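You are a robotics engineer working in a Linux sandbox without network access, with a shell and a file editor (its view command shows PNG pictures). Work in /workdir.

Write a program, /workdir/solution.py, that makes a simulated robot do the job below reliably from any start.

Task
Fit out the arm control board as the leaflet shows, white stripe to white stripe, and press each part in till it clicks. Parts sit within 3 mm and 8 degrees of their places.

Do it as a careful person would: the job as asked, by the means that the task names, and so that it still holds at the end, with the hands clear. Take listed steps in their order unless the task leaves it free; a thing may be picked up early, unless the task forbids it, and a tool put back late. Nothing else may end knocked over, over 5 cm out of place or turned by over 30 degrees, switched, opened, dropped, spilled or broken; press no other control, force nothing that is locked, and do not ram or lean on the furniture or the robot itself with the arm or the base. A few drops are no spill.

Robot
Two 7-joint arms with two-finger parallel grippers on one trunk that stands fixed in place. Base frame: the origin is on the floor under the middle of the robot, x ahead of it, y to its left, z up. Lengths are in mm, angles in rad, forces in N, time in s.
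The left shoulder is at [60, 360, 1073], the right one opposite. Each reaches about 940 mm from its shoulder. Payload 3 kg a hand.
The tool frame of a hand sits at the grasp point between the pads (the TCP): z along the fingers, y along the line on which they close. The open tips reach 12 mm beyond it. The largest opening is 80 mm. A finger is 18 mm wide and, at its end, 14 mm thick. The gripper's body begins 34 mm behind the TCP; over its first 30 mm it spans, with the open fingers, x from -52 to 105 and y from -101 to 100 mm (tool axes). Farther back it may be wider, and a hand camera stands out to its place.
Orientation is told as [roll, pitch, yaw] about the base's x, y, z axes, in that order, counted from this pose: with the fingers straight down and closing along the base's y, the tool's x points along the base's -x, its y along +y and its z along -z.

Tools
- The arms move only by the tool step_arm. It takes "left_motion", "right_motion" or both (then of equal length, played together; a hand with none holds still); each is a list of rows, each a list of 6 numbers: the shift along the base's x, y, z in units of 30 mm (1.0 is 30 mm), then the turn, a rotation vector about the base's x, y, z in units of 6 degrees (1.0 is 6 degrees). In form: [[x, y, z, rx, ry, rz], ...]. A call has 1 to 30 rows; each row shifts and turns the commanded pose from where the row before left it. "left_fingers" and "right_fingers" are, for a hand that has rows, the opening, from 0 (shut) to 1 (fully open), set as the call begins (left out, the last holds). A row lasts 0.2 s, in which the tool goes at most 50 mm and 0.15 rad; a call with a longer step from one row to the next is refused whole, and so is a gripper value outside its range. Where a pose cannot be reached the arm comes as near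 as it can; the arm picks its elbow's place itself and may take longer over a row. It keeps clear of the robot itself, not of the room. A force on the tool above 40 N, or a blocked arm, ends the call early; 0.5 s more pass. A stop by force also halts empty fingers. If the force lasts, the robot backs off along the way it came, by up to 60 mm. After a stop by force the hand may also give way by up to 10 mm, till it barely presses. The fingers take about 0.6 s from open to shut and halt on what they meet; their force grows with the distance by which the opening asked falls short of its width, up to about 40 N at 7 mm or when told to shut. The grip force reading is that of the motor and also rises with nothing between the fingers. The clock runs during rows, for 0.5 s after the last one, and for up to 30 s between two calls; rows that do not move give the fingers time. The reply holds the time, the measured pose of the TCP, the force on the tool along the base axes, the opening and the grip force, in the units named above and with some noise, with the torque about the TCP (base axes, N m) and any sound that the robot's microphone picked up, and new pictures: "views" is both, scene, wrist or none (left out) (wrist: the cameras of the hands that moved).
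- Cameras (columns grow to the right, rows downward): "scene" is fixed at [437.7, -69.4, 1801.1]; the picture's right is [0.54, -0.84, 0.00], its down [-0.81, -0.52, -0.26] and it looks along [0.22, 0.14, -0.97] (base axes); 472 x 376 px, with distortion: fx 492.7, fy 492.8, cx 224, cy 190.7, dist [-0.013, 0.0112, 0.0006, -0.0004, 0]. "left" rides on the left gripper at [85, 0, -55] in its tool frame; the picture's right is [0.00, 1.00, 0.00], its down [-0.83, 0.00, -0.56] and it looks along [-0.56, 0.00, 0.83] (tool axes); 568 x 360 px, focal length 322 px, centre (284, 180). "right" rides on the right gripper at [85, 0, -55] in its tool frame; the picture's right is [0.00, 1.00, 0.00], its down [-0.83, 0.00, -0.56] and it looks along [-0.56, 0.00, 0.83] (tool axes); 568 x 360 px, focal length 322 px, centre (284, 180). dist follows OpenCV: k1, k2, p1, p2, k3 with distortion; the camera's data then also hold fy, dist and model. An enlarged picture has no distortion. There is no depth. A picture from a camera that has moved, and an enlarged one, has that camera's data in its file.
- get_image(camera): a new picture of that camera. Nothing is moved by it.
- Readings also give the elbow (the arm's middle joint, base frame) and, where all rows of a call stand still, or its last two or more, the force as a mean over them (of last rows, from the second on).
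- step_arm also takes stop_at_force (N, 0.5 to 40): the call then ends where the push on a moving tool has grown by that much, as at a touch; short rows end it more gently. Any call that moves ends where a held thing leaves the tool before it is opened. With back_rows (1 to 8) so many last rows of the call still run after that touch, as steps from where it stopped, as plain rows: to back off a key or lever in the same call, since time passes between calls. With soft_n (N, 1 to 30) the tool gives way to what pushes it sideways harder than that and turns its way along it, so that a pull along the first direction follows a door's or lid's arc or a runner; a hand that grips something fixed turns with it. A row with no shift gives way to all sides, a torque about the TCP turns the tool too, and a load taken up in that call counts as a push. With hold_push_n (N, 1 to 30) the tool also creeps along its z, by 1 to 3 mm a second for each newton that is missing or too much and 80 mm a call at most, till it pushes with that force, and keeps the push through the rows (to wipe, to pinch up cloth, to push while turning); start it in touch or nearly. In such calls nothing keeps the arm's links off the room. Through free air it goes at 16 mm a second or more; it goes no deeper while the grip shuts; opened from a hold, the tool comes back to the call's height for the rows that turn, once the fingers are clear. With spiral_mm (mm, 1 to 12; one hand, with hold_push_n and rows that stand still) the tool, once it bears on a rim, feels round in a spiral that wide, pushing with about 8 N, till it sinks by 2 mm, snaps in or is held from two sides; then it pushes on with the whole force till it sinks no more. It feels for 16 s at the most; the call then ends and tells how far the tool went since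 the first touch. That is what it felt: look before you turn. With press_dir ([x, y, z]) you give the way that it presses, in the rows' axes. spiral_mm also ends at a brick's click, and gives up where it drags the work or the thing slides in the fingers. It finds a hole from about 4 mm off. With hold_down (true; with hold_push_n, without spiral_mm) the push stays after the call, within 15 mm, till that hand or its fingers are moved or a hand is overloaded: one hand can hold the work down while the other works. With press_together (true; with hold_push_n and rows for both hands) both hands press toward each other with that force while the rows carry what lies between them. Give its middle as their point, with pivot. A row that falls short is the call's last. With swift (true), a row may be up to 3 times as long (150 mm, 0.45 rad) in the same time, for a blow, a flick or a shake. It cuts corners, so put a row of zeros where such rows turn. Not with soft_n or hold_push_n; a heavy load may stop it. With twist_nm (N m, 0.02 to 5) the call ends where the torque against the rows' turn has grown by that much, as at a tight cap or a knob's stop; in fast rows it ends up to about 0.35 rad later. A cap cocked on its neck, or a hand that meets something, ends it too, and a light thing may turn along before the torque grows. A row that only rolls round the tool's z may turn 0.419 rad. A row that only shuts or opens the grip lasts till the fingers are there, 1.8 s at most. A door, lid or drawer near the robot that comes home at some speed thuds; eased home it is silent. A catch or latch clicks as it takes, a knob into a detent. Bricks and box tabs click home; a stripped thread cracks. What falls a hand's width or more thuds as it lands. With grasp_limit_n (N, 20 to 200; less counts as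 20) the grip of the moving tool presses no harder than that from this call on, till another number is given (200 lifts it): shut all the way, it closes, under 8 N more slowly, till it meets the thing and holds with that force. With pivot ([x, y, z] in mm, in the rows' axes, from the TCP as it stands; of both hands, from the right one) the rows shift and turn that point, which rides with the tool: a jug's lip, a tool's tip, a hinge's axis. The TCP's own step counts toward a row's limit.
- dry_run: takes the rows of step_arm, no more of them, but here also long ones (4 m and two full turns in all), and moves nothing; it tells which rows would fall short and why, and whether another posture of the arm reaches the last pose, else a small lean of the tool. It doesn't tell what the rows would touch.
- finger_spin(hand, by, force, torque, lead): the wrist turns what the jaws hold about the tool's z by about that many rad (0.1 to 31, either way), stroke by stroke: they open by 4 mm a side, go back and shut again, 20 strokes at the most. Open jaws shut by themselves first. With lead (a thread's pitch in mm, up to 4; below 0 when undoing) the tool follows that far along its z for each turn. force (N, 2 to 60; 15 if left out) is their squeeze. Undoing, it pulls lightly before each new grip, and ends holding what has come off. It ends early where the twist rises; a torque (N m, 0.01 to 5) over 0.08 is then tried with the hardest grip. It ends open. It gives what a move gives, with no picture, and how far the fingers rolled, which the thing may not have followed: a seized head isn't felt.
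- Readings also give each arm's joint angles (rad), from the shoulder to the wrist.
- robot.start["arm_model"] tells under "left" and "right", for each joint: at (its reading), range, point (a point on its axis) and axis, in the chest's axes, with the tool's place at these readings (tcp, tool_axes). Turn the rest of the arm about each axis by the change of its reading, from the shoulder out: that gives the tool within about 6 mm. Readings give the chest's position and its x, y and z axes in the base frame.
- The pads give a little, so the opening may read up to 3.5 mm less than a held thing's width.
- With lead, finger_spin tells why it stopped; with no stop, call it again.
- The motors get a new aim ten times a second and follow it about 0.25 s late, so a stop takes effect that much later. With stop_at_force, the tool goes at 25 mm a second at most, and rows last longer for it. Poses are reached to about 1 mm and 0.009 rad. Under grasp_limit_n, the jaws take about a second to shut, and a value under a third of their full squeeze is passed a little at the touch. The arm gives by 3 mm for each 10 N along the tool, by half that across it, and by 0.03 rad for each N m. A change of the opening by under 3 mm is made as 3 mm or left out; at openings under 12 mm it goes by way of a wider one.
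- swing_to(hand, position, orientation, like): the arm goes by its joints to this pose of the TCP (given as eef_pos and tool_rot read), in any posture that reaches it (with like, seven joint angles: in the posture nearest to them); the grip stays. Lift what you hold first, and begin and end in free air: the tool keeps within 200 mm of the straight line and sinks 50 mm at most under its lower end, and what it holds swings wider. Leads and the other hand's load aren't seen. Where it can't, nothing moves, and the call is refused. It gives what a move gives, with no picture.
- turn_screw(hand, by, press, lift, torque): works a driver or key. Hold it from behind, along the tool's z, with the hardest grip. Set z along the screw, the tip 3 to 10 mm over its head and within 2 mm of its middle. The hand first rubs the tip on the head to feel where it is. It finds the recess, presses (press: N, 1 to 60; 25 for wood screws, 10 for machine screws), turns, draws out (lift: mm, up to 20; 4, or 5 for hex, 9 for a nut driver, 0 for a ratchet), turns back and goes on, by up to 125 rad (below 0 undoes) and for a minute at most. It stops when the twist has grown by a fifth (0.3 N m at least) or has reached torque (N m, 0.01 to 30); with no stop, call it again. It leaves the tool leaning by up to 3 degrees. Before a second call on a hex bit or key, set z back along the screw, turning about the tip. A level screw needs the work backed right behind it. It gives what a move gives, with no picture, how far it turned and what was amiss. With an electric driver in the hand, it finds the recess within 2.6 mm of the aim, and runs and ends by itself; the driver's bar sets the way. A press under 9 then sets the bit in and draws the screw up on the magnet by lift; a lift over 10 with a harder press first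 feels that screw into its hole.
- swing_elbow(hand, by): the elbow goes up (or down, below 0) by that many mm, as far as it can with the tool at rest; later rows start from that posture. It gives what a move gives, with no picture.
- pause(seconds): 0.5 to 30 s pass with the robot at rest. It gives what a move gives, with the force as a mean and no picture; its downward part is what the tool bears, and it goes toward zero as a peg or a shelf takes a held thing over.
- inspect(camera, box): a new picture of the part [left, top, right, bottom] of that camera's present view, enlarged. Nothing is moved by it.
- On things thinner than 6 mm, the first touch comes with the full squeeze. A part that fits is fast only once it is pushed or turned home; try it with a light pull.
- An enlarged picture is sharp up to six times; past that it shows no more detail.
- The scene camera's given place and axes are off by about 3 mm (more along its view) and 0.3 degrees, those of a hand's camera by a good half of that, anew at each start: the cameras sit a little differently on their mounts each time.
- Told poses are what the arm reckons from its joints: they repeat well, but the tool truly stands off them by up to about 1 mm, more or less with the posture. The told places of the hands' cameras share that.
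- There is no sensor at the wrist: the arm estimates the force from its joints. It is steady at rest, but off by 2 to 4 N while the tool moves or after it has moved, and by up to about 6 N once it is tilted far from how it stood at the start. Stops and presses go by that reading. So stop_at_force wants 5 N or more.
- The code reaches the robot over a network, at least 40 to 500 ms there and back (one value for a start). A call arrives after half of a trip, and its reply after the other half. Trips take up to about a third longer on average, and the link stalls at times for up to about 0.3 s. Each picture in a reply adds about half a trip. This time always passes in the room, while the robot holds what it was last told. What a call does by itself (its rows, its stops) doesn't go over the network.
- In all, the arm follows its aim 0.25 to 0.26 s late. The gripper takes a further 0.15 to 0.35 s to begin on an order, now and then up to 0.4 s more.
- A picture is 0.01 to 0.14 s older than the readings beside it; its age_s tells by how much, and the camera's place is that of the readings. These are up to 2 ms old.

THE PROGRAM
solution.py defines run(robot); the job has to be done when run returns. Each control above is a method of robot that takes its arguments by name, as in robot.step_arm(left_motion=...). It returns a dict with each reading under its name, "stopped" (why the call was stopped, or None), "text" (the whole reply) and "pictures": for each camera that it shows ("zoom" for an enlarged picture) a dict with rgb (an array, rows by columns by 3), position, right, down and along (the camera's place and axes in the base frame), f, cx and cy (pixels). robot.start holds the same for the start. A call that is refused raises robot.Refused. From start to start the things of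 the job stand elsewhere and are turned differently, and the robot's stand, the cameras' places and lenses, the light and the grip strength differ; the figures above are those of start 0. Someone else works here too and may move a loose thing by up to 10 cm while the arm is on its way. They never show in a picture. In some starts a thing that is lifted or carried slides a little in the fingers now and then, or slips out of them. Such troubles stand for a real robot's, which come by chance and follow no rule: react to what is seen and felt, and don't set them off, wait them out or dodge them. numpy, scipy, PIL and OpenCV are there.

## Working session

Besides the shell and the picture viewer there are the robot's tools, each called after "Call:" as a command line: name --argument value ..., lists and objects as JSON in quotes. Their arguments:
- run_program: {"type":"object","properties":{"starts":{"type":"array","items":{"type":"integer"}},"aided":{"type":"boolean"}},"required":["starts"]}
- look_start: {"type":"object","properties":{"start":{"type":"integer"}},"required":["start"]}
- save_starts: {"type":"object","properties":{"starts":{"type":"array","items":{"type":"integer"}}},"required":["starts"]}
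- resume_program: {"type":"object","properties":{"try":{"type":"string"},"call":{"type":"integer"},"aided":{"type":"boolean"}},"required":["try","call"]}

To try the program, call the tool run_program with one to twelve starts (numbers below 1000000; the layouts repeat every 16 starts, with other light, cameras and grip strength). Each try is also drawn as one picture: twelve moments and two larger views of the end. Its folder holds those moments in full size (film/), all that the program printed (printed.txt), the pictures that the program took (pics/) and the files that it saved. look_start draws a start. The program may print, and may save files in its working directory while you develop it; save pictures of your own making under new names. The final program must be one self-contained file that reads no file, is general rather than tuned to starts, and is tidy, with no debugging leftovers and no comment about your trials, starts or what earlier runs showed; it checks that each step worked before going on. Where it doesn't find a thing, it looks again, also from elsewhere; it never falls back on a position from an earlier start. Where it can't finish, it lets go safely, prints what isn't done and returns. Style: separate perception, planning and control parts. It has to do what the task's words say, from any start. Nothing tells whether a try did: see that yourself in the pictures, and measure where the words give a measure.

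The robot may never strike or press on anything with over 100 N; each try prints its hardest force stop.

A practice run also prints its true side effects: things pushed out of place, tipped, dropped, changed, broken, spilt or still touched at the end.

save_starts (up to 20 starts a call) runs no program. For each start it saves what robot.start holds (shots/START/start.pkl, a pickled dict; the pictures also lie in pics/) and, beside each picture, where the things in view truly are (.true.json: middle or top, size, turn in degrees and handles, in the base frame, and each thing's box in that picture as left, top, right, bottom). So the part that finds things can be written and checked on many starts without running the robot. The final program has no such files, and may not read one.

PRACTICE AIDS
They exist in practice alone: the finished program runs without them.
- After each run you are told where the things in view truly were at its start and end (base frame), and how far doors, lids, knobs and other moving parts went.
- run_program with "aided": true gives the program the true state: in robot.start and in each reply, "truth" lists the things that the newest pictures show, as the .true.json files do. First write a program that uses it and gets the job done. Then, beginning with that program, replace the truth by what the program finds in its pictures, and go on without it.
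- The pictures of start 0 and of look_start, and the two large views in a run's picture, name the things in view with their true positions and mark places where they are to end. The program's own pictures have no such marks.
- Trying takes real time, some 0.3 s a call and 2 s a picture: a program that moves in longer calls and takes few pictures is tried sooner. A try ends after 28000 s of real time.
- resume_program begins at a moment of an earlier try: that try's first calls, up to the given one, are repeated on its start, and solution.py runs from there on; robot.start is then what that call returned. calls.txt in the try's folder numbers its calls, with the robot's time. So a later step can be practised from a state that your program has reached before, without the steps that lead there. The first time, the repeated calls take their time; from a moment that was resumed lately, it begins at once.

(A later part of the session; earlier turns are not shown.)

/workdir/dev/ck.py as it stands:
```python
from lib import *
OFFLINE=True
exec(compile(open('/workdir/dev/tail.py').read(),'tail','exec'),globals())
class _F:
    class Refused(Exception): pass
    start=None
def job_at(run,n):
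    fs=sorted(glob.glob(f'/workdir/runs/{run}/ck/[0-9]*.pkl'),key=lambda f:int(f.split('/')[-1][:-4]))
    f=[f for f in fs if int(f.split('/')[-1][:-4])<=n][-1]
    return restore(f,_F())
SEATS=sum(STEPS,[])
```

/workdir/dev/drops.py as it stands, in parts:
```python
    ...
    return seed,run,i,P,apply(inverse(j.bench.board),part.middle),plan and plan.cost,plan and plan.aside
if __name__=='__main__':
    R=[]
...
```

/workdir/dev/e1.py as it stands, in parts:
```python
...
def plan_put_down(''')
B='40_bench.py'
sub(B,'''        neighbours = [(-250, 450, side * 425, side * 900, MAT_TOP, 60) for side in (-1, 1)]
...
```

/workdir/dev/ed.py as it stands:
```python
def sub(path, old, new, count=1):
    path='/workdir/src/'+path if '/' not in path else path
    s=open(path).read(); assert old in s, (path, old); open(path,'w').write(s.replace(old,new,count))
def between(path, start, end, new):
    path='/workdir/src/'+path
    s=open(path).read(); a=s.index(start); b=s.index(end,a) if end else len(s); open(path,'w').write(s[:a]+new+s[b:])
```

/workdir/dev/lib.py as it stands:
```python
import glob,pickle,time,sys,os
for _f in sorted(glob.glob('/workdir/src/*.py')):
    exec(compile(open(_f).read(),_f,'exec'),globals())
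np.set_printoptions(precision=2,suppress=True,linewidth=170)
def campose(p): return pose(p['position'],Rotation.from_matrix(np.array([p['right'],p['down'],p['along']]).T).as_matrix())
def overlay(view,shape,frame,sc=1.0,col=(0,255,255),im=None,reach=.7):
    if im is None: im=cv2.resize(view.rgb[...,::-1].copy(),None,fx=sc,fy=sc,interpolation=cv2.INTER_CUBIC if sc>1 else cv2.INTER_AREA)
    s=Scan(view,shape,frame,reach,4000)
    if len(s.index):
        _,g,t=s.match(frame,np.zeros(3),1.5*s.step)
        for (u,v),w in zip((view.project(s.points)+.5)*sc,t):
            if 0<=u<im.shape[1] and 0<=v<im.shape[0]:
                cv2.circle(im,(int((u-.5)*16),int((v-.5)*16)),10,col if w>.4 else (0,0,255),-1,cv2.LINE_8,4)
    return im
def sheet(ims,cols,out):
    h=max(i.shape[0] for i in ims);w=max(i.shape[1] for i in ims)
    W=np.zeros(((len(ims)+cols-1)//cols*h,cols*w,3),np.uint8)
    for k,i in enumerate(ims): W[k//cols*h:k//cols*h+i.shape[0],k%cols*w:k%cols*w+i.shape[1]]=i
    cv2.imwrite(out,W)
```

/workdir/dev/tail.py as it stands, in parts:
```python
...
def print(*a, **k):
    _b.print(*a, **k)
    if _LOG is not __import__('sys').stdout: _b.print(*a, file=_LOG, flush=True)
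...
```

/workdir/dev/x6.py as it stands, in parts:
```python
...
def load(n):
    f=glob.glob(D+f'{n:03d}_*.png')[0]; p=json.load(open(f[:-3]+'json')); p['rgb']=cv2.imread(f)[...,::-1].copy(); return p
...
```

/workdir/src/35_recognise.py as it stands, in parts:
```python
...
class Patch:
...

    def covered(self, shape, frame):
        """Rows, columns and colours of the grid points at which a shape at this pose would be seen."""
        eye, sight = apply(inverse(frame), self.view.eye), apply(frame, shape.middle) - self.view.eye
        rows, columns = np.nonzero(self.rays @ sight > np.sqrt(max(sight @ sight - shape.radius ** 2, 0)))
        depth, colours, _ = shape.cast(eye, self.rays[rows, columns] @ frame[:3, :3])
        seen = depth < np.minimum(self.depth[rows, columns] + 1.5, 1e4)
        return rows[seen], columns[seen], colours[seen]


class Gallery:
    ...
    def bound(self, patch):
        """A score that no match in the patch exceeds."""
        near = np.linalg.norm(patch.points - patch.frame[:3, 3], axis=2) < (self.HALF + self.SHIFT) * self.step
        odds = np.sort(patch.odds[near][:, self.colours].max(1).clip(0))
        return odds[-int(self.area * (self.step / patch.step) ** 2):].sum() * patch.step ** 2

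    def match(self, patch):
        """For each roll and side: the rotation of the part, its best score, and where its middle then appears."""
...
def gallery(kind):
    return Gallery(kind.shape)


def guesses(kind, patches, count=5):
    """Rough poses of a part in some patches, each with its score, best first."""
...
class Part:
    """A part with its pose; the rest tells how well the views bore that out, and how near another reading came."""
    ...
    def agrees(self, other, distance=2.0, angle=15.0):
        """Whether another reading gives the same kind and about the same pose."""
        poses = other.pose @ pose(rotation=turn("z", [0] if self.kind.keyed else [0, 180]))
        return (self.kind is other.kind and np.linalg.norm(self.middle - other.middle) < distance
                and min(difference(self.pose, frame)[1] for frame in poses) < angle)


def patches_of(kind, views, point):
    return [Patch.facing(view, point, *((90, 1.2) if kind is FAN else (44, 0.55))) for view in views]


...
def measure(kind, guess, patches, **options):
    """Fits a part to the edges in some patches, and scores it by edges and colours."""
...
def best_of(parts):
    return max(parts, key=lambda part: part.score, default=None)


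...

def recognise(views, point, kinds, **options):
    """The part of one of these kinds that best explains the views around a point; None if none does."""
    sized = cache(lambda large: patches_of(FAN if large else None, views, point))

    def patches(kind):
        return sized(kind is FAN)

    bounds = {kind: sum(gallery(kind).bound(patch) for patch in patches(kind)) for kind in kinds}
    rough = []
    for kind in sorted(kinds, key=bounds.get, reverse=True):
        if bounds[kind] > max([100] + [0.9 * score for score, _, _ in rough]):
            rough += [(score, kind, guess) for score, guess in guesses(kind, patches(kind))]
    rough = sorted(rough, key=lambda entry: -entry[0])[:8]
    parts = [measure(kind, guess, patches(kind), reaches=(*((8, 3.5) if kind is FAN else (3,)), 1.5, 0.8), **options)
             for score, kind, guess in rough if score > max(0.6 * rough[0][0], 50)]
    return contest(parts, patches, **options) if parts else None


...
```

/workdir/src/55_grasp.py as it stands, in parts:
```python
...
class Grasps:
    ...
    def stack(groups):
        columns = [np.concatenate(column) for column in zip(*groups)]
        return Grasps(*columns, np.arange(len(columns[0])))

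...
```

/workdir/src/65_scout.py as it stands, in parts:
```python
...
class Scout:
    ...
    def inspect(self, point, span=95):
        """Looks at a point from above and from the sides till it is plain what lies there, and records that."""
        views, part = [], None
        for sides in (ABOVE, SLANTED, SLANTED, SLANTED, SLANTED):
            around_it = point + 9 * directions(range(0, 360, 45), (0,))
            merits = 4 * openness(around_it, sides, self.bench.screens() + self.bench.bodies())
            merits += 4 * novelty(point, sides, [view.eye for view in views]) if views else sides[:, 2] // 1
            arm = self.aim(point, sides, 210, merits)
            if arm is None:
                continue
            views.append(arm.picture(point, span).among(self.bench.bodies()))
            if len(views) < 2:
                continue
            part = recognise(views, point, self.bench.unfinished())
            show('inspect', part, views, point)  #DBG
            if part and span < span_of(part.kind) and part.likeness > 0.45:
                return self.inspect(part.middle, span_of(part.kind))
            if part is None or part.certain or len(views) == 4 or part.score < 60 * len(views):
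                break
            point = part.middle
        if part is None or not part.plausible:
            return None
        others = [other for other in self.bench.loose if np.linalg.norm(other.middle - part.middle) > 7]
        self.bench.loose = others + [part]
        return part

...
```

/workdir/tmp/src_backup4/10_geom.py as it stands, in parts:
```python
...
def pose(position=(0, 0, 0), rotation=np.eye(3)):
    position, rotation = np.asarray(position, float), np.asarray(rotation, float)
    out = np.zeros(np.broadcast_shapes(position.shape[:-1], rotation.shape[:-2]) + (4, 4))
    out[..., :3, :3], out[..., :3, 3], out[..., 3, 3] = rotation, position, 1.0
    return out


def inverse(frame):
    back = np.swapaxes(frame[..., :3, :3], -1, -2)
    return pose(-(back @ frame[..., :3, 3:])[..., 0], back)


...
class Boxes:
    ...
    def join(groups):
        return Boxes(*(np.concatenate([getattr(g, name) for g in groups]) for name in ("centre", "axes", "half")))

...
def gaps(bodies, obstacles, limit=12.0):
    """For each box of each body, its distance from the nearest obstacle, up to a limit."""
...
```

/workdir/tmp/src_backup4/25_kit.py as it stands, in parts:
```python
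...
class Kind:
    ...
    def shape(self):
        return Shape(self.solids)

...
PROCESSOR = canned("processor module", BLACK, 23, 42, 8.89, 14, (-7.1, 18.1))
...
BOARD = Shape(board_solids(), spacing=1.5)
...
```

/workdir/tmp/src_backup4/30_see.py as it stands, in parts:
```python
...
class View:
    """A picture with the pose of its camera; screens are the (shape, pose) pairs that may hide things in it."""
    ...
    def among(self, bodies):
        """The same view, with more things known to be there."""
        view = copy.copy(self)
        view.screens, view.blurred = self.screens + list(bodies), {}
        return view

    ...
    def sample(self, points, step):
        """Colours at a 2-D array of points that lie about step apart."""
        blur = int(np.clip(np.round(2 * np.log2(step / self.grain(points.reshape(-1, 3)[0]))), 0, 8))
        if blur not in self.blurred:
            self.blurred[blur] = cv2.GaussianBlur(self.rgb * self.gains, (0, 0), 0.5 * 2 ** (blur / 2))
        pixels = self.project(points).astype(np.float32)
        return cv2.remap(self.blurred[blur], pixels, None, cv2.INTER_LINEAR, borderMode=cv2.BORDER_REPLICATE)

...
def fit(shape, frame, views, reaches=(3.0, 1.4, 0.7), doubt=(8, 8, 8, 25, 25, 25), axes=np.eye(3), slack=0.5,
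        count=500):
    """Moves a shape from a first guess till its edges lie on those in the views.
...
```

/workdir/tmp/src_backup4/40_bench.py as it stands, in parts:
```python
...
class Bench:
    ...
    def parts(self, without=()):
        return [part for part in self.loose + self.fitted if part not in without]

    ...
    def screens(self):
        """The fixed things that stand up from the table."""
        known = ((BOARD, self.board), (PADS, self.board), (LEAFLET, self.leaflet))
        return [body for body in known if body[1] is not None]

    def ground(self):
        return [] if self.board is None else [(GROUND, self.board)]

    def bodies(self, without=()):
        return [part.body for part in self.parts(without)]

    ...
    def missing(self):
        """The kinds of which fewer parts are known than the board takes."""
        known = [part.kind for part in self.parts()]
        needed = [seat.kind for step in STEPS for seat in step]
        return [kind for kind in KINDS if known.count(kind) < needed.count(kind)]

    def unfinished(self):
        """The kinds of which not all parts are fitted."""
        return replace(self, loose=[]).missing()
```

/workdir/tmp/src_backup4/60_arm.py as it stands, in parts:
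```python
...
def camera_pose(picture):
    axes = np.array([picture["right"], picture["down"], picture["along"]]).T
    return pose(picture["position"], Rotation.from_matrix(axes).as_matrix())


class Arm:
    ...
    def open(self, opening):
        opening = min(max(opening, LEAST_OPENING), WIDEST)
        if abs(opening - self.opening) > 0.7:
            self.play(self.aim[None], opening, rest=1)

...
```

```bash
cd /workdir; grep -c DROPPED runs/031_*/log.txt; grep -n -A40 "DROPPED processor" runs/031_start51/log.txt | cut -c1-190 | head -50; grep -n -A12 "DROPPED 15" runs/031_start50/log.txt | cut -c1-190
```

```text
runs/031_start49/log.txt:12
runs/031_start50/log.txt:8
runs/031_start51/log.txt:7
runs/031_start52/log.txt:10
runs/031_start53/log.txt:12
runs/031_start64/log.txt:13
356:[1028 1514s] DROPPED processor module from [-35.2  75.   46.8]
357-[1036 1520s] spot True 0.16 [498.5 114.9 771.2]
358-[1042 1526s] inspect none at [498.5 114.9 771.2]
359-[1050 1533s] spot True 0.30 [517.3 118.2 771.2]
360-[1056 1540s] inspect none at [517.3 118.2 771.2]
361-[1056 1540s] spot True 0.19 [499.  101.  771.2]
362-[1062 1547s] inspect none at [499.  101.  771.2]
363-[1078 1562s] spot True 0.20 [398.8 413.4 750.8]
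364-[1084 1573s] inspect 2 network mo [393.  425.6 749.2] sc -247 sup 0.21 like 0.69 riv -256.27  | true rover wh [   7.  -170.4  -28.8] tilt 11/90
365-[1084 1573s] spot True 0.43 [505.4 116.3 771.2]
366-[1090 1580s] inspect none at [505.4 116.3 771.2]
367-[1090 1581s] spot True 0.29 [524.7 118.5 771.2]
368-[1096 1586s] inspect none at [524.7 118.5 771.2]
369-[1096 1587s] spot True 0.51 [582.9   7.1 771.2]
370-[1102 1593s] inspect none at [582.9   7.1 771.2]
371-[1102 1593s] spot True 0.30 [580.7  50.3 771.2]
372-[1108 1600s] inspect none at [580.7  50.3 771.2]
373-[1108 1600s] spot True 0.19 [585.2  33.2 771.2]
374-[1114 1607s] inspect none at [585.2  33.2 771.2]
375-[1114 1607s] spot True 0.15 [585.4 111.6 771.2]
376-[1120 1612s] inspect none at [585.4 111.6 771.2]
377-[1128 1618s] spot True 0.15 [579.1  53.6 771.2]
378-[1134 1624s] inspect none at [579.1  53.6 771.2]
379-[1134 1624s] spot True 0.49 [587.1  63.5 771.8]
380-[1140 1631s] inspect none at [587.1  63.5 771.8]
381-[1140 1631s] spot True 0.27 [582.9  19.5 771.2]
382-[1146 1637s] inspect none at [582.9  19.5 771.2]
383-[1146 1638s] spot True 0.27 [584.  -16.8 771.2]
384-[1152 1646s] inspect none at [584.  -16.8 771.2]
385-[1160 1652s] spot True 0.38 [337.3 411.5 751.3]
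386-[1168 1663s] inspect 2 network mo [334.5 424.1 748. ] sc -651 sup 0.16 like 0.67 riv -705.77  | true rover wh [ -51.5 -171.9  -30. ] tilt 31/90
387-[1168 1663s] spot True 0.23 [424.2 412.6 751.2]
388-[1174 1671s] inspect 2 network mo [422.2 423.7 754.1] sc -694 sup 0.10 like 0.69 riv -764.64  | true rover wh [  36.2 -172.3  -23.9] tilt 51/90
389-[1174 1671s] spot True 0.22 [404.9 411.4 751.2]
390-[1180 1679s] inspect 2 network mo [397.4 423.6 751.1] sc -692 sup 0.11 like 0.68 riv -740.36  | true rover wh [  11.4 -172.4  -26.9] tilt 47/90
391-[1180 1679s] spot True 0.21 [502.5 103.3 778. ]
392-[1186 1685s] inspect none at [502.5 103.3 778. ]
393-[1194 1691s] spot True 0.25 [597.6 -43.9 778. ]
394-[1200 1696s] inspect none at [597.6 -43.9 778. ]
395-processor module at (-40, 78) on the board: the processor module slipped from the fingers
396-[1216 1707s] spot True 0.16 [595.6 -47.9 778. ]
446:[1264 1954s] DROPPED 15 A fuse from [-45.5 -55.4  69.5]
447-[1272 1961s] spot False 0.61 [589.2 -24.5 771.7]
448-[1278 1969s] inspect 2 15 A fuse [589.1 -21.2 764.6] sc 2003 sup 0.70 like 0.86 riv 0.28  | true blade fu [ 0.1 -0.2  0.6] tilt 90/90
449-15 A fuse at (-12, -84) on the board: the 15 A fuse slipped from the fingers
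450-[1278 1973s] PICK left arming plug [587.  -94.7 752.6] cost 2.24 aside area 30.00 lean 0.00
451-[1282 1983s] confirm 1 arming plu [588.1 -94.8 752.9] sc 1720 sup 0.76 like 0.95 riv 0.00 moved [ 1.1 -0.1  0.3] 1deg | true arming p [-0.9  0.2  0.9] tilt 106/106
452-[1287 1990s] approach left 0.72 [-0.2 -0.3 -0.8] [0.2 0.7 1.2 1.7 2.2]
453-[1288 1992s] closed 27.00 width 29.42 [-0.1 -0.4 -0.8]
454-[1290 1996s] examine 1 arming plu [589.4 -96.2 800.7] sc 1208 sup 0.69 like 0.87 riv 0.00 moved [ 1.5 -0.8  1.1] 7deg | true arming p [-0.6 -0.2  0.7] tilt 103/103
455-[1290 1996s] PUT DOWN left
456-[1296 2009s] clings 1 arming plu [ 483.7 -166.9  811.7] sc -1276 sup 0.07 like 0.00 riv 0.00 moved [3.3 0.1 0.1] 7deg | true arming p [ 2.7 -3.9 50.7] tilt 99/90
457-[1302 2020s] inspect 2 arming plu [ 480.2 -163.1  761.3] sc 3774 sup 0.74 like 0.89 riv 0.92  | true arming p [-0.8 -0.1  0.3] tilt 90/90
458-15 A fuse at (-12, -84) on the board: no such part can be grasped
```

```bash
cd /workdir; python - <<'E'
import re,glob
for f in sorted(glob.glob('runs/031_*/log.txt')):
    L=open(f).read().splitlines(); print('==',f[5:16])
    for i,l in enumerate(L):
        if 'DROPPED' in l:
            n0=int(re.match(r'\[(\d+)',l)[1]); row=[]
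            for m in L[i+1:]:
                if 'PICK' in m or 'END' in m: break
                if '] spot' in m: row.append(('K' if 'True' in m else 's')+m.split()[4])
                if '] inspect' in m:
                    q=re.search(r'inspect (\d) (\w+).*sup (\S+) like (\S+) riv (\S+)',m); row.append(f'{q[1]}{q[2][:4]}/{q[3]}/{q[4]}' if q else '-')
            n1=int(re.match(r'\[(\d+)',m)[1])
            print(n0,l.split('DROPPED ')[1][:9],n1-n0,' '.join(row)[:150],'|',re.sub(r'\[.*?\]','',m)[:60])
E
```

```text
== 031_start49
181 motor plu 17 K0.78 2moto/0.43/0.90 3moto/0.64/0.88 |  PICK left motor plug  cost 3.52  area 31.64 lean 13.94
488 purple st 14 s0.49 2purp/0.63/0.69 |  PICK left purple stepper driver  cost 1.28 aside area 17.32
613 purple st 14 s0.73 2purp/0.65/0.81 |  PICK left purple stepper driver  cost 0.27 aside area 81.75
716 red stepp 14 s0.69 2red/0.63/0.77 |  PICK left red stepper driver  cost 4.08  area 10.20 lean 23
825 purple st 14 s0.73 2purp/0.65/0.76 |  PICK left purple stepper driver  cost 0.27 aside area 81.75
922 processor 20 s0.82 2proc/0.67/0.71 3proc/0.65/0.75 4proc/0.65/0.78 |  PICK left processor module  cost 2.89  area 22.31 lean 10.6
1025 network m 14 s0.89 2netw/0.73/0.79 |  PICK left network module  cost 3.23  area 22.51 lean 0.33
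1108 relay fro 14 s0.79 2rela/0.77/0.94 |  PICK left relay  cost 1.79  area 61.64 lean 1.00
1203 relay fro 20 s0.76 2rela/0.77/0.87 3rela/0.76/0.85 4rela/0.75/0.78 |  PICK left relay  cost 0.26 aside area 86.25 lean 3.64
1330 10 A fuse 20 K0.29 - K0.23 210/0.72/0.67 |  PICK left 10 A fuse  cost 2.69  area 25.88 lean 0.62
1463 15 A fuse 14 s0.64 215/0.73/0.90 |  PICK right 15 A fuse  cost 1.78 aside area 14.85 lean 13.61
1581 fan from  20 K0.99 2fan/0.78/0.89 2fan/0.78/0.90 |  PICK left fan  cost 0.16 aside area 134.24 lean 0.13
== 031_start50
239 motor plu 20 K0.54 2moto/0.63/0.86 3moto/0.59/0.84 4moto/0.60/0.87 |  PICK left motor plug  cost 2.17  area 40.32 lean 0.33
432 motor plu 20 K0.25 2moto/0.80/0.74 3moto/0.71/0.76 4moto/0.71/0.79 |  PICK left motor plug  cost 0.55  area 132.98 lean 0.20
519 purple st 14 s0.71 2purp/0.71/0.82 |  PICK left purple stepper driver  cost 0.27 aside area 81.75
684 red stepp 14 s0.71 2red/0.66/0.68 |  PICK left red stepper driver  cost 0.27 aside area 81.75 le
858 processor 14 s0.83 2proc/0.71/0.74 |  PICK left processor module  cost 4.11  area 10.62 lean 9.52
940 network m 20 K0.36 - K0.18 2netw/0.61/0.74 |  PICK left network module  cost 0.55 aside area 40.17 lean 0
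1104 relay fro 14 s0.75 2rela/0.68/0.85 |  PICK right relay  cost 2.75  area 17.58 lean 14.55
1264 15 A fuse 14 s0.61 215/0.70/0.86 |  PICK left arming plug  cost 2.24 aside area 30.00 lean 0.00
== 031_start51
266 motor plu 43 s0.23 - s0.19 - s0.15 - K0.48 2moto/0.71/0.75 3moto/0.72/0.77 |  PICK left motor plug  cost 0.17 aside area 132.98 lean 0.46
459 motor plu 39 K0.19 - K0.29 2moto/0.71/0.82 3moto/0.72/0.83 |  PICK left motor plug  cost 0.14 aside area 161.99 lean 0.29
603 purple st 14 s0.64 2purp/0.57/0.78 |  PICK left purple stepper driver  cost 3.32  area 15.02 lean
736 purple st 20 s0.74 215/0.75/0.94 s0.67 2purp/0.64/0.84 |  PICK left purple stepper driver  cost 0.76 aside area 29.10
869 red stepp 14 s0.37 2red/0.61/0.63 |  PICK left red stepper driver  cost 0.39 aside area 64.13 le
1028 processor 346 K0.16 - K0.30 - K0.19 - K0.20 2netw/0.21/0.69 K0.43 - K0.29 - K0.51 - K0.30 - K0.19 - K0.15 - K0.15 - K0.49 - K0.27 - K0.27 - K0.38 2netw/0.16/0.67 K0 |  PICK right network module  cost 3.45  area 32.92 lean 11.41
1394 network m 32 s0.89 2netw/0.69/0.85 3netw/0.64/0.79 4netw/0.64/0.80 K0.17 - K0.21 - |  PICK right network module  cost 4.57  area 22.51 lean 0.09
== 031_start52
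239 motor plu 43 s0.16 2moto/0.29/0.66 s0.15 - K0.19 - K0.65 2moto/0.75/0.84 3moto/0.74/0.75 |  PICK left motor plug  cost 0.17 aside area 132.98 lean 0.12
600 purple st 14 s0.73 2purp/0.62/0.80 |  PICK left purple stepper driver  cost 1.12  area 80.78 lean
685 red stepp 14 s0.58 2red/0.67/0.82 |  PICK left red stepper driver  cost 0.53 aside area 59.05 le
843 processor 71 K0.25 - K0.20 - K0.36 - K0.22 - K0.31 2netw/0.14/0.68 K0.36 2proc/0.71/0.86 |  PICK left processor module  cost 0.42 aside area 52.76 lean
1007 network m 14 s0.19 2netw/0.66/0.79 |  PICK left network module  cost 0.55 aside area 40.17 lean 0
1117 relay fro 14 s0.51 2rela/0.70/0.59 |  PICK left relay  cost 0.14 aside area 159.99 lean 0.56
1283 10 A fuse 14 s0.24 210/0.66/0.67 |  PICK left 10 A fuse  cost 2.18  area 41.38 lean 0.84
1387 15 A fuse 14 s0.73 215/0.76/0.95 |  PICK left 15 A fuse  cost 3.27  area 16.09 lean 1.42
1482 fan from  20 K0.42 2fan/0.72/0.93 2fan/0.72/0.95 |  PICK left fan  cost 0.14 aside area 159.57 lean 1.71
1634 arming pl 14 s0.58 2armi/0.72/0.93 |  PICK left arming plug  cost 2.27 aside area 30.00 lean 18.0
== 031_start53
191 motor plu 25 K0.44 2moto/0.73/0.80 3moto/0.71/0.78 |  PICK left motor plug  cost 0.54  area 132.98 lean 0.23
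479 purple st 14 s0.80 2purp/0.57/0.56 |  PICK right purple stepper driver  cost 4.12  area 11.62 lea
581 purple st 14 s0.61 2purp/0.64/0.77 |  PICK left purple stepper driver  cost 0.76 aside area 29.10
713 red stepp 14 s0.53 2red/0.54/0.60 |  PICK left red stepper driver  cost 1.30 aside area 16.97 le
842 purple st 14 s0.72 2purp/0.64/0.81 |  PICK left purple stepper driver  cost 1.12  area 80.78 lean
913 processor 20 K0.45 - K0.52 2proc/0.73/0.82 |  PICK left processor module  cost 3.89  area 36.66 lean 7.36
992 network m 44 K0.29 - s0.32 2netw/0.68/0.74 |  PICK left network module  cost 0.55 aside area 40.17 lean 0
1127 relay fro 14 s0.73 2rela/0.73/0.83 |  PICK right relay  cost 0.44 aside area 51.50 lean 0.54
1241 relay fro 14 s0.38 2rela/0.78/0.78 |  PICK left relay  cost 0.15 aside area 148.88 lean 0.78
1409 15 A fuse 14 s0.73 215/0.74/0.91 |  PICK left 15 A fuse  cost 2.00 aside area 30.00 lean 0.00
1558 fan from  20 s0.98 2fan/0.76/0.92 2fan/0.78/0.93 |  PICK left fan  cost 1.61  area 179.61 lean 3.44
1692 arming pl 17 s0.89 2armi/0.74/0.96 3armi/0.75/0.95 |  PICK left arming plug  cost 2.08 aside area 30.00 lean 18.0
== 031_start64
181 motor plu 20 s0.17 - K0.73 2moto/0.76/0.94 |  PICK right motor plug  cost 3.38  area 16.59 lean 0.32
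286 motor plu 17 s0.19 2moto/0.40/0.76 3moto/0.65/0.85 |  PICK left motor plug  cost 0.16 aside area 136.13 lean 0.25
460 motor plu 14 K0.15 2moto/0.74/0.86 |  PICK left motor plug  cost 0.15 aside area 146.48 lean 0.49
676 motor plu 14 K0.79 2moto/0.72/0.92 |  PICK left motor plug  cost 2.98  area 16.59 lean 0.79
776 purple st 20 s0.60 2purp/0.58/0.55 3purp/0.55/0.53 4purp/0.54/0.53 |  PICK left purple stepper driver  cost 0.98 aside area 22.51
910 purple st 14 s0.63 2purp/0.67/0.82 |  PICK left purple stepper driver  cost 2.30 aside area 30.00
1144 purple st 14 s0.73 2purp/0.64/0.79 |  PICK left purple stepper driver  cost 0.27 aside area 81.75
1239 processor 20 s0.78 2proc/0.68/0.81 3proc/0.64/0.82 4proc/0.65/0.81 |  PICK left processor module  cost 3.22  area 22.31 lean 3.61
1352 network m 14 K0.55 2netw/0.63/0.71 |  PICK left network module  cost 0.74 aside area 30.03 lean 0
1535 relay fro 14 s0.67 2rela/0.74/0.85 |  PICK left relay  cost 0.47 aside area 54.06 lean 0.30
1696 10 A fuse 14 s0.63 210/0.79/0.93 |  PICK left 10 A fuse  cost 2.18 aside area 30.00 lean 0.00
1815 15 A fuse 14 s0.63 215/0.66/0.67 |  PICK left 15 A fuse  cost 1.74 aside area 16.31 lean 31.43
1929 fan from  20 K1.00 2fan/0.69/0.96 2fan/0.71/0.97 |  PICK left fan  cost 0.15 aside area 162.09 lean 5.83
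```

```bash
cd /workdir/runs/031_start51/dbg; ls | grep -E "^10[3-9]" ; python - <<'E'
import cv2,numpy as np
cv2.imwrite('/workdir/tmp/v.png',np.vstack([cv2.imread(f'{n}_inspect.jpg') for n in (1042,1056,1090)]))
E
```

```text
1042_inspect.jpg
1056_inspect.jpg
1062_inspect.jpg
1084_inspect.jpg
1090_inspect.jpg
1096_inspect.jpg
```

View /workdir/tmp/v.png

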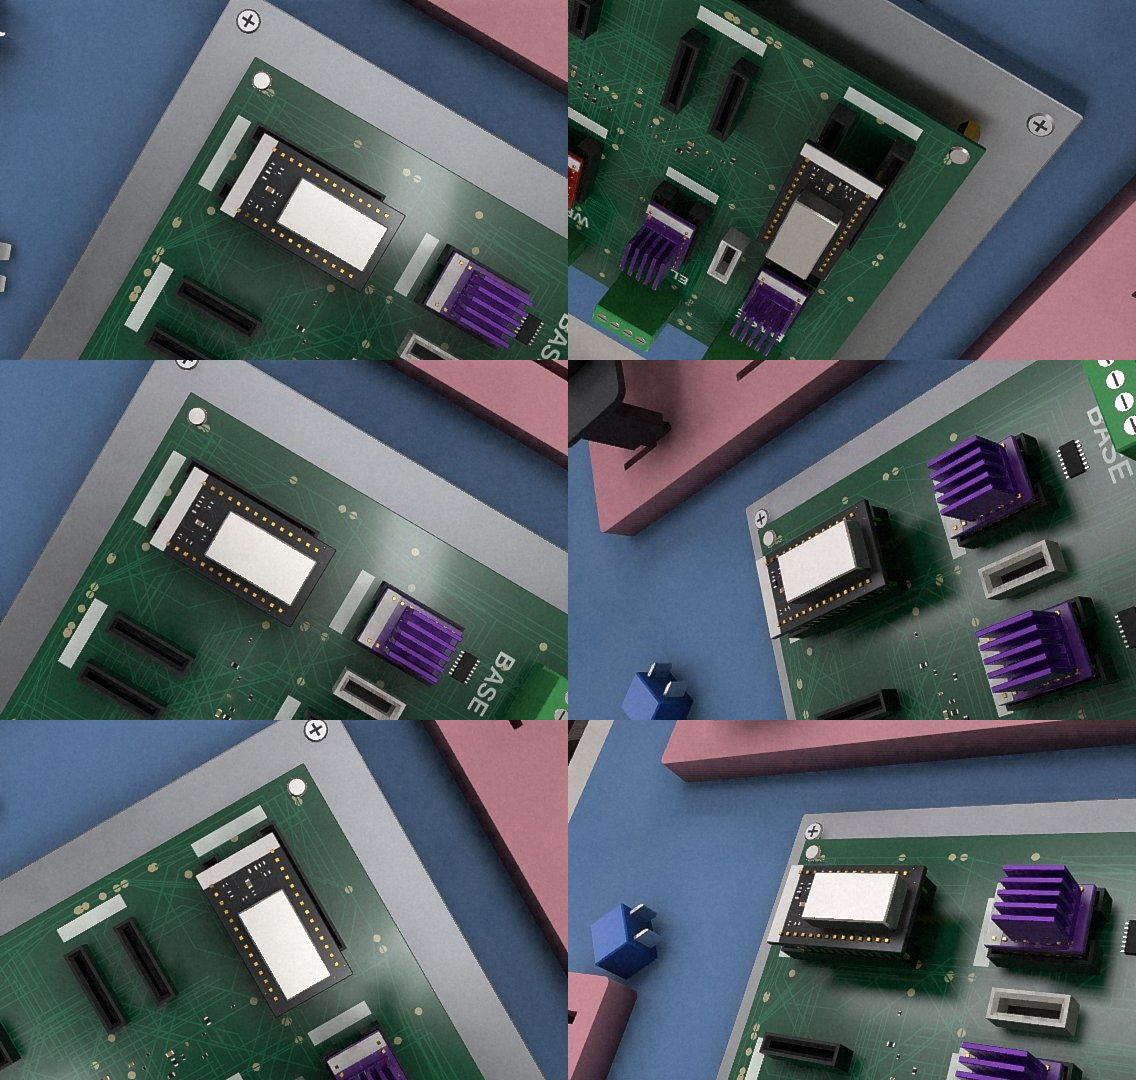

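```bash
cd /workdir/dev; export OPENBLAS_NUM_THREADS=1; cat > insp.py <<'E'
"""Rebuilds the views of a logged inspection from a run's pictures."""
from ck import *
import json,io,contextlib,re,functools
@functools.cache
def thumbs(run):
    fs=sorted(glob.glob(f'/workdir/runs/{run}/pics/*_zoom.png'),key=lambda f:int(os.path.basename(f).split('_')[0]))
    return fs,np.array([cv2.resize(cv2.imread(f),(36,24),interpolation=cv2.INTER_AREA) for f in fs]).astype(np.float32)
def rebuild(run,n,tag='inspect'):
    with contextlib.redirect_stdout(io.StringIO()): j=job_at(run,n)
    im=cv2.imread(f'/workdir/runs/{run}/dbg/{n:04d}_{tag}.jpg'); fs,T=thumbs(run); views=[]
    for k in range(im.shape[1]//568):
        t=cv2.resize(im[:,568*k:568*k+568],(36,24),interpolation=cv2.INTER_AREA)
        f=fs[np.abs(T-t).mean((1,2,3)).argmin()]; p=json.load(open(f[:-3]+'json')); p['rgb']=cv2.imread(f)[...,::-1].copy()
        best=None
        for a in j.arms:
            cam=camera_pose(p)@inverse(a.told_mount)@a.mount; tool=camera_pose(p)@inverse(a.told_mount)
            v=View(p,cam,a.gains,j.bench.screens(),j.bench.ground())
            r=fit(BOARD,j.bench.board,[v],reaches=(2.5,1.2),doubt=(0.01,)*6,slack=0.8)
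            q=np.linalg.norm(r.shifts)
            if best is None or q<best[0]: best=(q,v)
        views.append(best[1].among(j.bench.bodies()))
    return j,views
if __name__=='__main__':
    for n,pt in ((1042,(498.5,114.9,771.2)),(1056,(517.3,118.2,771.2)),(1090,(505.4,116.3,771.2)),(1096,(524.7,118.5,771.2)),(1062,(499,101,771.2))):
        j,views=rebuild('031_start51',n); P=patches_of(PROCESSOR,views,np.array(pt))
        print(n,'bound',sum(gallery(PROCESSOR).bound(p) for p in P))
        for s,g in guesses(PROCESSOR,P):
            m=measure(PROCESSOR,g,P,reaches=(3,1.5,.8)); print('  ',round(s),m.middle,round(m.score),round(m.support,2),round(m.likeness,2),round(m.pose[2,2],2))
E
python insp.py
```

```text
[0 0s] restored /workdir/runs/031_start51/ck/1028.pkl
1042 bound 1091.9131
   -132 [513.4 111.3 770.1] 537 0.49 0.85 0.71
   -164 [507.4 109.  770.4] -268 0.31 0.77 0.48
   -206 [504.6 111.8 777.7] 253 0.41 0.82 0.79
   -245 [513.6 115.2 774.1] -449 0.29 0.72 0.53
   -246 [504.2 110.3 771.7] -645 0.26 0.64 0.24
[0 4s] restored /workdir/runs/031_start51/ck/1028.pkl
1056 bound 939.9423
   -246 [507.6 108.2 775.4] -568 0.28 0.7 0.31
   -315 [507.6 110.8 769. ] -500 0.28 0.7 0.26
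   -316 [523.4 111.5 759.5] 226 0.46 0.59 0.36
   -329 [520.3 107.6 764.1] -585 0.25 0.61 0.35
   -364 [514.8 108.7 756. ] -732 0.28 0.46 0.3
[0 5s] restored /workdir/runs/031_start51/ck/1028.pkl
1090 bound 974.2544
   -236 [508.  108.4 772.6] -483 0.28 0.71 0.33
   -285 [506.1 112.4 764.5] -575 0.24 0.72 0.35
   -329 [519.6 111.2 767.8] -602 0.32 0.6 0.69
   -332 [500.7 115.3 771. ] -534 0.31 0.66 0.03
   -338 [511.7 109.  767.2] -521 0.3 0.7 0.54
[0 5s] restored /workdir/runs/031_start51/ck/1028.pkl
1096 bound 946.4128
   -261 [511.8 108.2 771.7] -433 0.29 0.68 0.34
   -296 [518.  110.  767.8] -100 0.38 0.67 0.6
   -338 [521.4 111.5 767.3] 226 0.44 0.71 0.48
   -350 [513.2 108.8 765.5] -812 0.23 0.57 0.26
   -355 [509.9 111.9 776.1] 2349 0.71 0.85 1.0
[0 6s] restored /workdir/runs/031_start51/ck/1028.pkl
1062 bound 1088.4685
   -145 [508.9 107.9 777.1] -493 0.27 0.7 0.43
   -207 [511.1 105.7 781. ] -691 0.28 0.67 0.45
   -228 [513.5 108.5 776.3] -989 0.25 0.65 0.53
   -231 [507.  112.9 775.6] -654 0.27 0.7 0.44
   -236 [510.2 107.5 777. ] -907 0.24 0.69 0.68
```

```bash
cd /workdir/dev; export OPENBLAS_NUM_THREADS=1; cat > x8.py <<'E'
from insp import *
j,views=rebuild('031_start51',1096); P=patches_of(PROCESSOR,views,np.array((524.7,118.5,771.2)))
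true=max((measure(PROCESSOR,g,P,reaches=(3,1.5,.8)) for s,g in guesses(PROCESSOR,P)),key=lambda m:m.score)
pickle.dump(true.pose,open('../tmp/true51.pkl','wb'))
ims=[]
for n,pt in ((1042,(498.5,114.9,771.2)),(1056,(517.3,118.2,771.2))):
    j,views=rebuild('031_start51',n); P=patches_of(PROCESSOR,views,np.array(pt))
    m=measure(PROCESSOR,true.pose,P); print(m.score,m.support,m.likeness)
    for p in P:
        c=p.covered(*m.body); o=p.odds[c]
        print({int(k):(round(float(o[c[2]==k].sum()*p.step**2)),round(float((c[2]==k).sum()*p.step**2))) for k in np.unique(c[2])})
        rgb=(p.view.sample(p.points,p.step)).clip(0,255).astype(np.uint8)[...,::-1]; row=[rgb]
        own=np.zeros(p.odds.shape[:2]); own[c[0],c[1]]=o
        for o in (own,p.odds[...,BLACK],p.odds[...,SILVER],p.odds[...,WHITE]):
            row.append(np.stack([0*o,(o*150).clip(0,255),(-o*150).clip(0,255)],-1).astype(np.uint8))
        ims+=[cv2.resize(r,None,fx=1.6,fy=1.6,interpolation=cv2.INTER_NEAREST) for r in row]
sheet(ims,5,'/workdir/tmp/v.png')
E
python x8.py | grep -v restored
```

```text
2501.7871553072755 0.7705038321162763 0.8457074
{5: (-172, 538), 6: (30, 98), 7: (127, 370), 8: (35, 24)}
{5: (-35, 347), 6: (26, 77), 7: (84, 267), 8: (42, 36)}
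2312.8262246874647 0.7286465957871988 0.8441506
{5: (-110, 541), 6: (33, 98), 7: (129, 371), 8: (36, 25)}
{5: (-129, 329), 6: (0, 58), 7: (45, 344), 8: (15, 45)}
```

View /workdir/tmp/v.png

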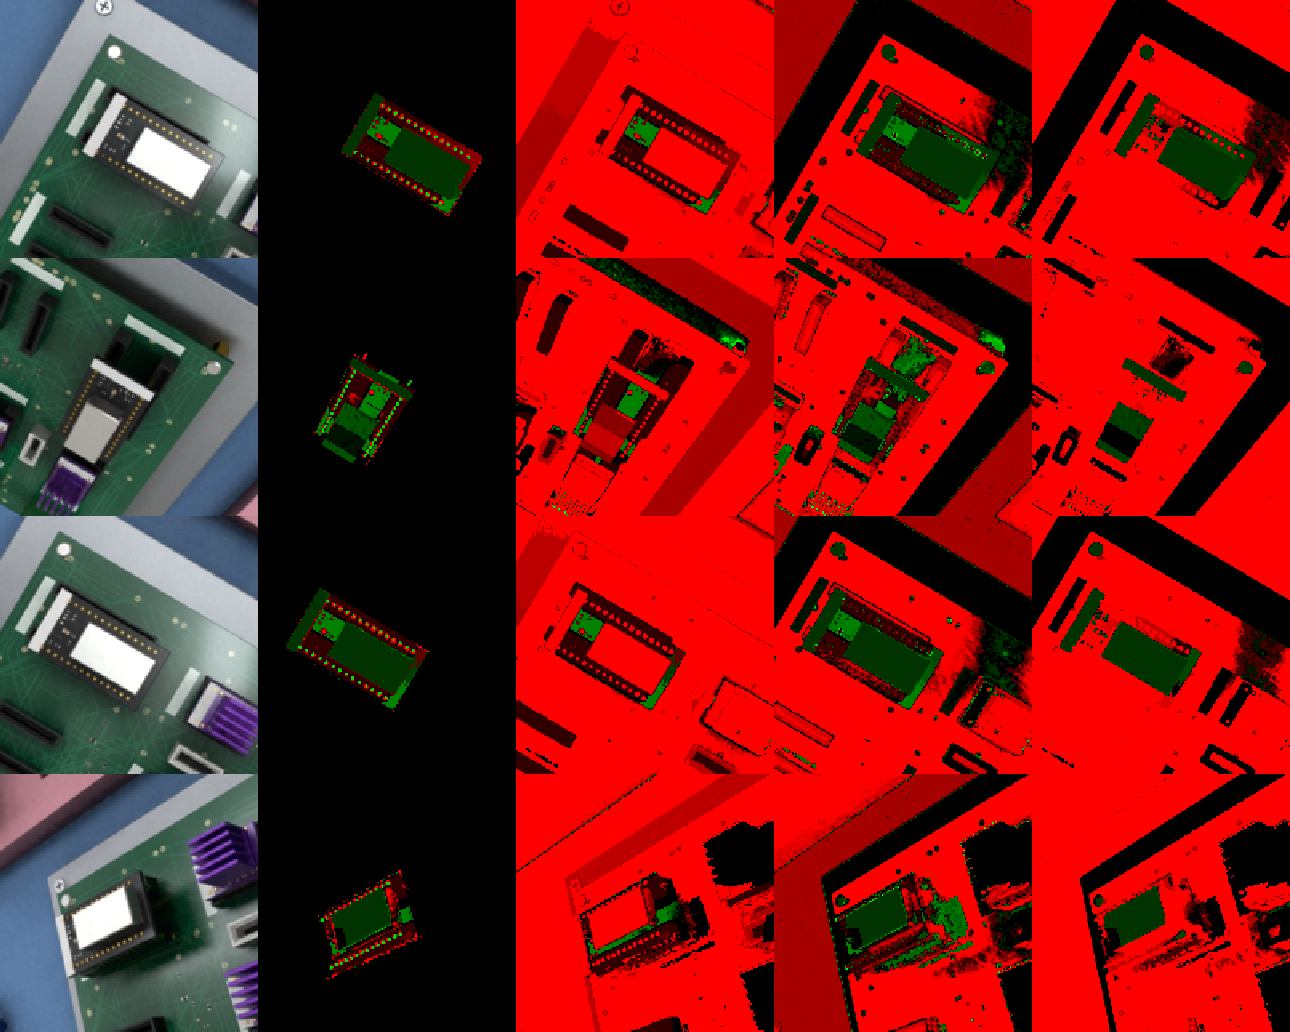

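```bash
cd /workdir/dev; export OPENBLAS_NUM_THREADS=1; python - <<'E'
from ed import *
sub('35_recognise.py','''    def covered(self, shape, frame):''','''    def favouring(self, bonus):
        """The patch with better odds for all colours: that brings out a part that lies on things of its own colours."""
        patch = copy.copy(self)
        patch.odds = self.odds + np.float32(bonus) * (self.depth > 0)[..., None]
        return patch

    def covered(self, shape, frame):''')
sub('35_recognise.py','''def recognise(views, point, kinds, **options):''','''def recognise(views, point, kinds, bonus=0.0, **options):''')
sub('35_recognise.py','''    bounds = {kind: sum(gallery(kind).bound(patch) for patch in patches(kind)) for kind in kinds}
''','''    favoured = {kind: [patch.favouring(bonus) for patch in patches(kind)] for kind in kinds}
    bounds = {kind: sum(gallery(kind).bound(patch) for patch in favoured[kind]) for kind in kinds}
''')
sub('35_recognise.py','''in guesses(kind, patches(kind))]''','''in guesses(kind, favoured[kind])]''')
E
cat > x9.py <<'E'
from insp import *
true=pickle.load(open('../tmp/true51.pkl','rb')); T=Part(PROCESSOR,true)
for n,pt in ((1042,(498.5,114.9,771.2)),(1056,(517.3,118.2,771.2)),(1090,(505.4,116.3,771.2)),(1096,(524.7,118.5,771.2)),(1062,(499,101,771.2)),(1186,(502.5,103.3,778)),(1102,(582.9,7.1,771.2)),(1108,(580.7,50.3,771.2)),(1200,(597.6,-43.9,778))):
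    j,views=rebuild('031_start51',n); row=[]
    for b in (0.5,0.8,1.1,1.5):
        m=recognise(views,np.array(pt),[PROCESSOR],b)
        row.append(m and f'{"OK" if m.agrees(T,3) else "xx"} {m.score:.0f} {m.support:.2f} {"P" if m.plausible else "-"}{"C" if m.certain else "-"}')
    print(n,row,flush=True)
E
python x9.py | grep -v restored
```

```text
1042 ['OK 2502 0.77 PC', 'OK 2674 0.76 PC', 'OK 2674 0.76 PC', 'OK 2674 0.76 PC']
1056 ['OK 2397 0.73 PC', 'OK 2392 0.73 PC', 'OK 2392 0.73 PC', 'OK 2392 0.73 PC']
1090 ['OK 2175 0.72 PC', 'OK 2175 0.72 PC', 'OK 2175 0.72 PC', 'OK 2175 0.72 PC']
1096 ['OK 2369 0.73 PC', 'OK 2371 0.73 PC', 'OK 2371 0.73 PC', 'OK 2372 0.73 PC']
1062 ['OK 1951 0.67 PC', 'OK 1948 0.67 PC', 'OK 1949 0.67 PC', 'OK 1949 0.67 PC']
1186 ['OK 2378 0.67 PC', 'OK 2378 0.67 PC', 'OK 2381 0.67 PC', 'OK 2381 0.67 PC']
1102 [None, None, None, 'xx -1338 0.20 --']
1108 [None, None, None, None]
1200 [None, None, 'xx -1595 0.18 --', 'xx -2073 0.19 --']
```

```bash
cd /workdir/dev; export OPENBLAS_NUM_THREADS=1; python - <<'E'
from ed import *
sub('65_scout.py','''            part = recognise(views, point, self.bench.unfinished())
''','''            part = self.bench.identify(views, point)
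''')
sub('40_bench.py','''        return replace(self, loose=[]).missing()
''','''        return replace(self, loose=[]).missing()

    def identify(self, views, point):
        """The part that some views show at a point; a missing one may be faint, but must not be part of a known one."""
        part = recognise(views, point, self.unfinished())
        if part and part.support > 0.5:
            return part
        faint = recognise(views, point, self.missing(), bonus=0.8)
        if faint and faint.support > 0.5 and all(gaps(faint.boxes, other.boxes, 1).min() > -3 for other in self.parts()):
            return best_of([faint, part or faint])
        return part
''')
E
cd ../runs/031_start50/dbg; ls | tail -8; python - <<'E'
import cv2,numpy as np
a=cv2.imread('1278_inspect.jpg'); b=cv2.imread('final.jpg'); 
W=np.zeros((360+b.shape[0],a.shape[1],3),np.uint8); W[:360]=a; W[360:,:b.shape[1]]=b
cv2.imwrite('/workdir/tmp/v.png',W)
E
```

```text
1248_examine.jpg
1278_inspect.jpg
1282_confirm.jpg
1290_examine.jpg
1296_clings.jpg
1302_inspect.jpg
final.jpg
final.pkl
```

View /workdir/tmp/v.png

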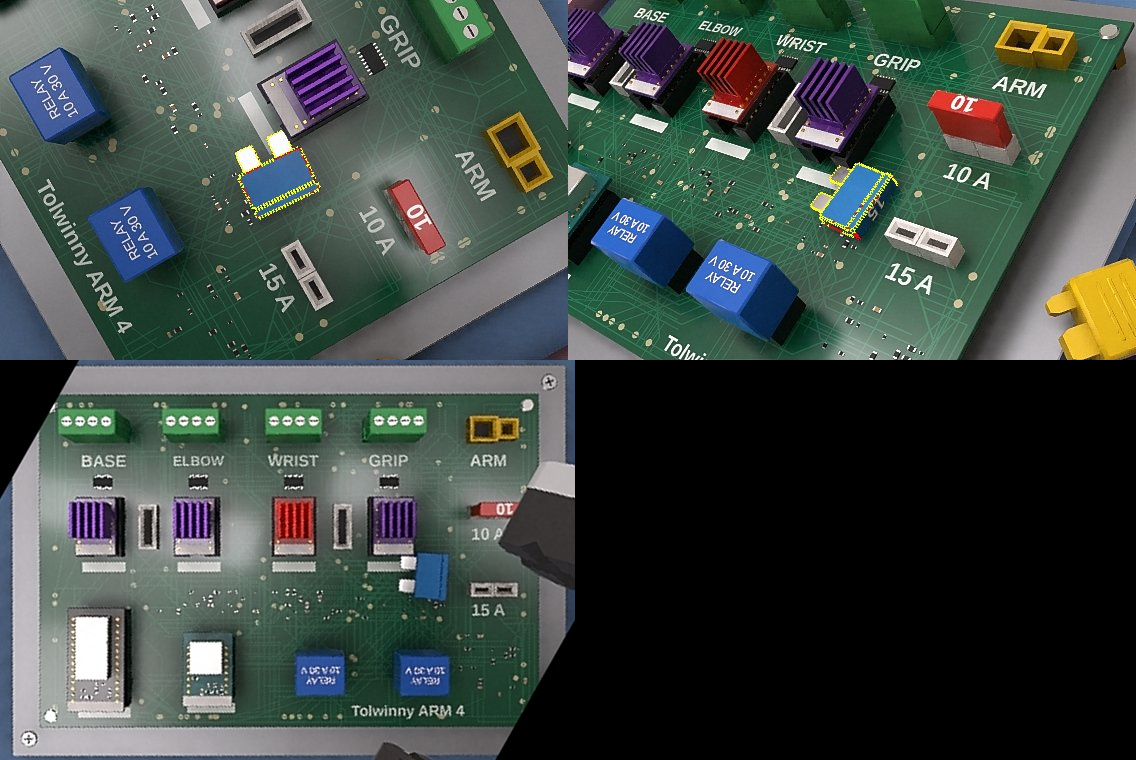

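```bash
cd /workdir; grep -n -B5 -A3 "46 N\|other hand did not\|red stepper driver at (14, -2) on the board: the arm" runs/031_start64/log.txt | cut -c1-210; echo ======; grep -B16 "did not click" runs/031_start49/log.txt | cut -c1-200
```

```text
127-[410 547s] examine 1 motor plug [503.8 241.6 792.6] sc 732 sup 0.55 like 0.81 riv 0.71 moved [-1.9  1.5 -0.5] 166deg | true motor pl [-2.2  0.6 -0.4] tilt 102/90
128-[410 547s] PASS left 6.04 [585.5  10.3 872.3]
129-[417 559s] examine 2 motor plug [586.9   4.7 873. ] sc 431 sup 0.47 like 0.63 riv 0.53 moved [ 2.2 -2.3  0.5] 5deg | true motor pl [ 1.9 -0.3 -2. ] tilt 77/91
130-[417 559s] takes 15 [3.8] [32.6] planned 5.69 23.20
131-[424 570s] take left 0.64 closed 0.00 width 22.00 [ 2.4 -1.2 -4.7] [-1.9  2.5  2.8]
132:motor plug at (54, -2) on the board: the other hand did not close on the part
133-[426 574s] PASS left 4.21 [585.5  10.3 872.3]
134-[435 591s] examine 2 motor plug [586.    6.6 876.3] sc 1880 sup 0.71 like 0.77 riv 0.68 moved [-1.3  0.4  2.6] 168deg | true motor pl [ 0.  -0.4  0.3] tilt 62/62
135-[435 591s] takes 0 [] [] planned 3.80 32.65
--
347-[1028 1496s] takes 213 [0.3] [77.9] planned 0.28 77.90
348-[1035 1505s] take left 0.76 closed 13.70 width 14.00 [ 0.8  0.  -0.5] [ 4.1 -3.7 -1.1]
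349-[1037 1508s]   >> stopped in row 4 (left hand): the force on the tool changed by as much as was asked | 
350-[1037 1508s] short left 40.18 1.00 [-0.1  0.7  0.4  2.1  1.6  1.3  1. ] [560.7  22.6 887. ]
351-[1038 1509s] PUT DOWN right
352:[1040 1511s]   >> stopped in row 3 (left hand): the force on the tool passed its limit at 46 N (the readings are from after the stop) | 
353-[1040 1511s] short left 666.34 140.28 [-0.2  0.7  0.4  2.1  1.6  1.4  1. ] [553.6  45.2 891.2]
354:red stepper driver at (14, -2) on the board: the arm was stopped on its way
355-[1041 1512s] short right 24.73 2.01 [-0.5  1.1  0.9  2.   1.3  0.9 -0.5] [567.7  31.  881.1]
356-[1041 1512s] PUT DOWN right
357-[1049 1529s] clings 1 red steppe [ 588.8 -177.6  810.3] sc -753 sup 0.10 like 0.12 riv -949.16 moved [3.2 0.9 1. ] 2deg | true stepper  [ 7.8 -9.6 46.3] tilt 77/97
======
[1689 2389s] INSERT left arming plug at (54, -84) on the board
[1697 2403s] examine 2 arming plu [749.8 -49.9 814.4] sc 1789 sup 0.63 like 0.84 riv 0.00 moved [ 0.  -1.  -0.7] 1deg | true arming p [-0.2  0.1 -0.6] tilt 1/1
[1697 2403s] hover off [ 0.8 -0.6 26.9] 0.99
[1705 2414s] examine 2 arming plu [748.3 -49.5 787.3] sc 1259 sup 0.56 like 0.86 riv 0.00 moved [-0.5 -0.5  0.2] 4deg | true arming p [-0.7 -0.5  0.3] tilt 1/0
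[1705 2414s] hover off [-0.9 -0.2 -0.1] 3.78
[1708 2419s] examine 2 arming plu [748.8 -48.8 787.5] sc 1317 sup 0.57 like 0.87 riv 0.00 moved [0.  0.4 0. ] 1deg | true arming p [-0.2 -0.8 -0.5] tilt 1/1
[1708 2419s] hover off [-0.1  0.4  0.1] 0.91
[1715 2429s]    push [-0.3 -1.3  5.8] [-6.4  1.4 10.8] 9.2
[1716 2430s]    push [-0.9 -1.4  5.1] [-3.9  0.7 15.6] 9.2
[1717 2431s]    wiggle [-0.9 -1.4  5. ] [-3.3  1.6 22.3]
[1718 2436s]    push [-1.  -1.3  4.7] [-3.3  0.2 22. ] 9.2
[1719 2437s]    push [-1.  -1.3  4.6] [-7.9  2.8 30.2] 9.2
[1720 2438s]    push [-1.3 -1.   4.4] [-3.9  0.5 31.4] 9.2
[1721 2440s]    push [-1.7 -0.9  4.3] [-0.5 -0.3 31.9] 9.2
[1722 2441s]    push [-1.7 -0.9  4.3] [-1.5  0.5 35.1] 9.2
[1723 2443s]    eased [-1.4 -0.4  6.6] [ 1.3 -1.7  1. ]
arming plug at (54, -84) on the board: the part did not click
```

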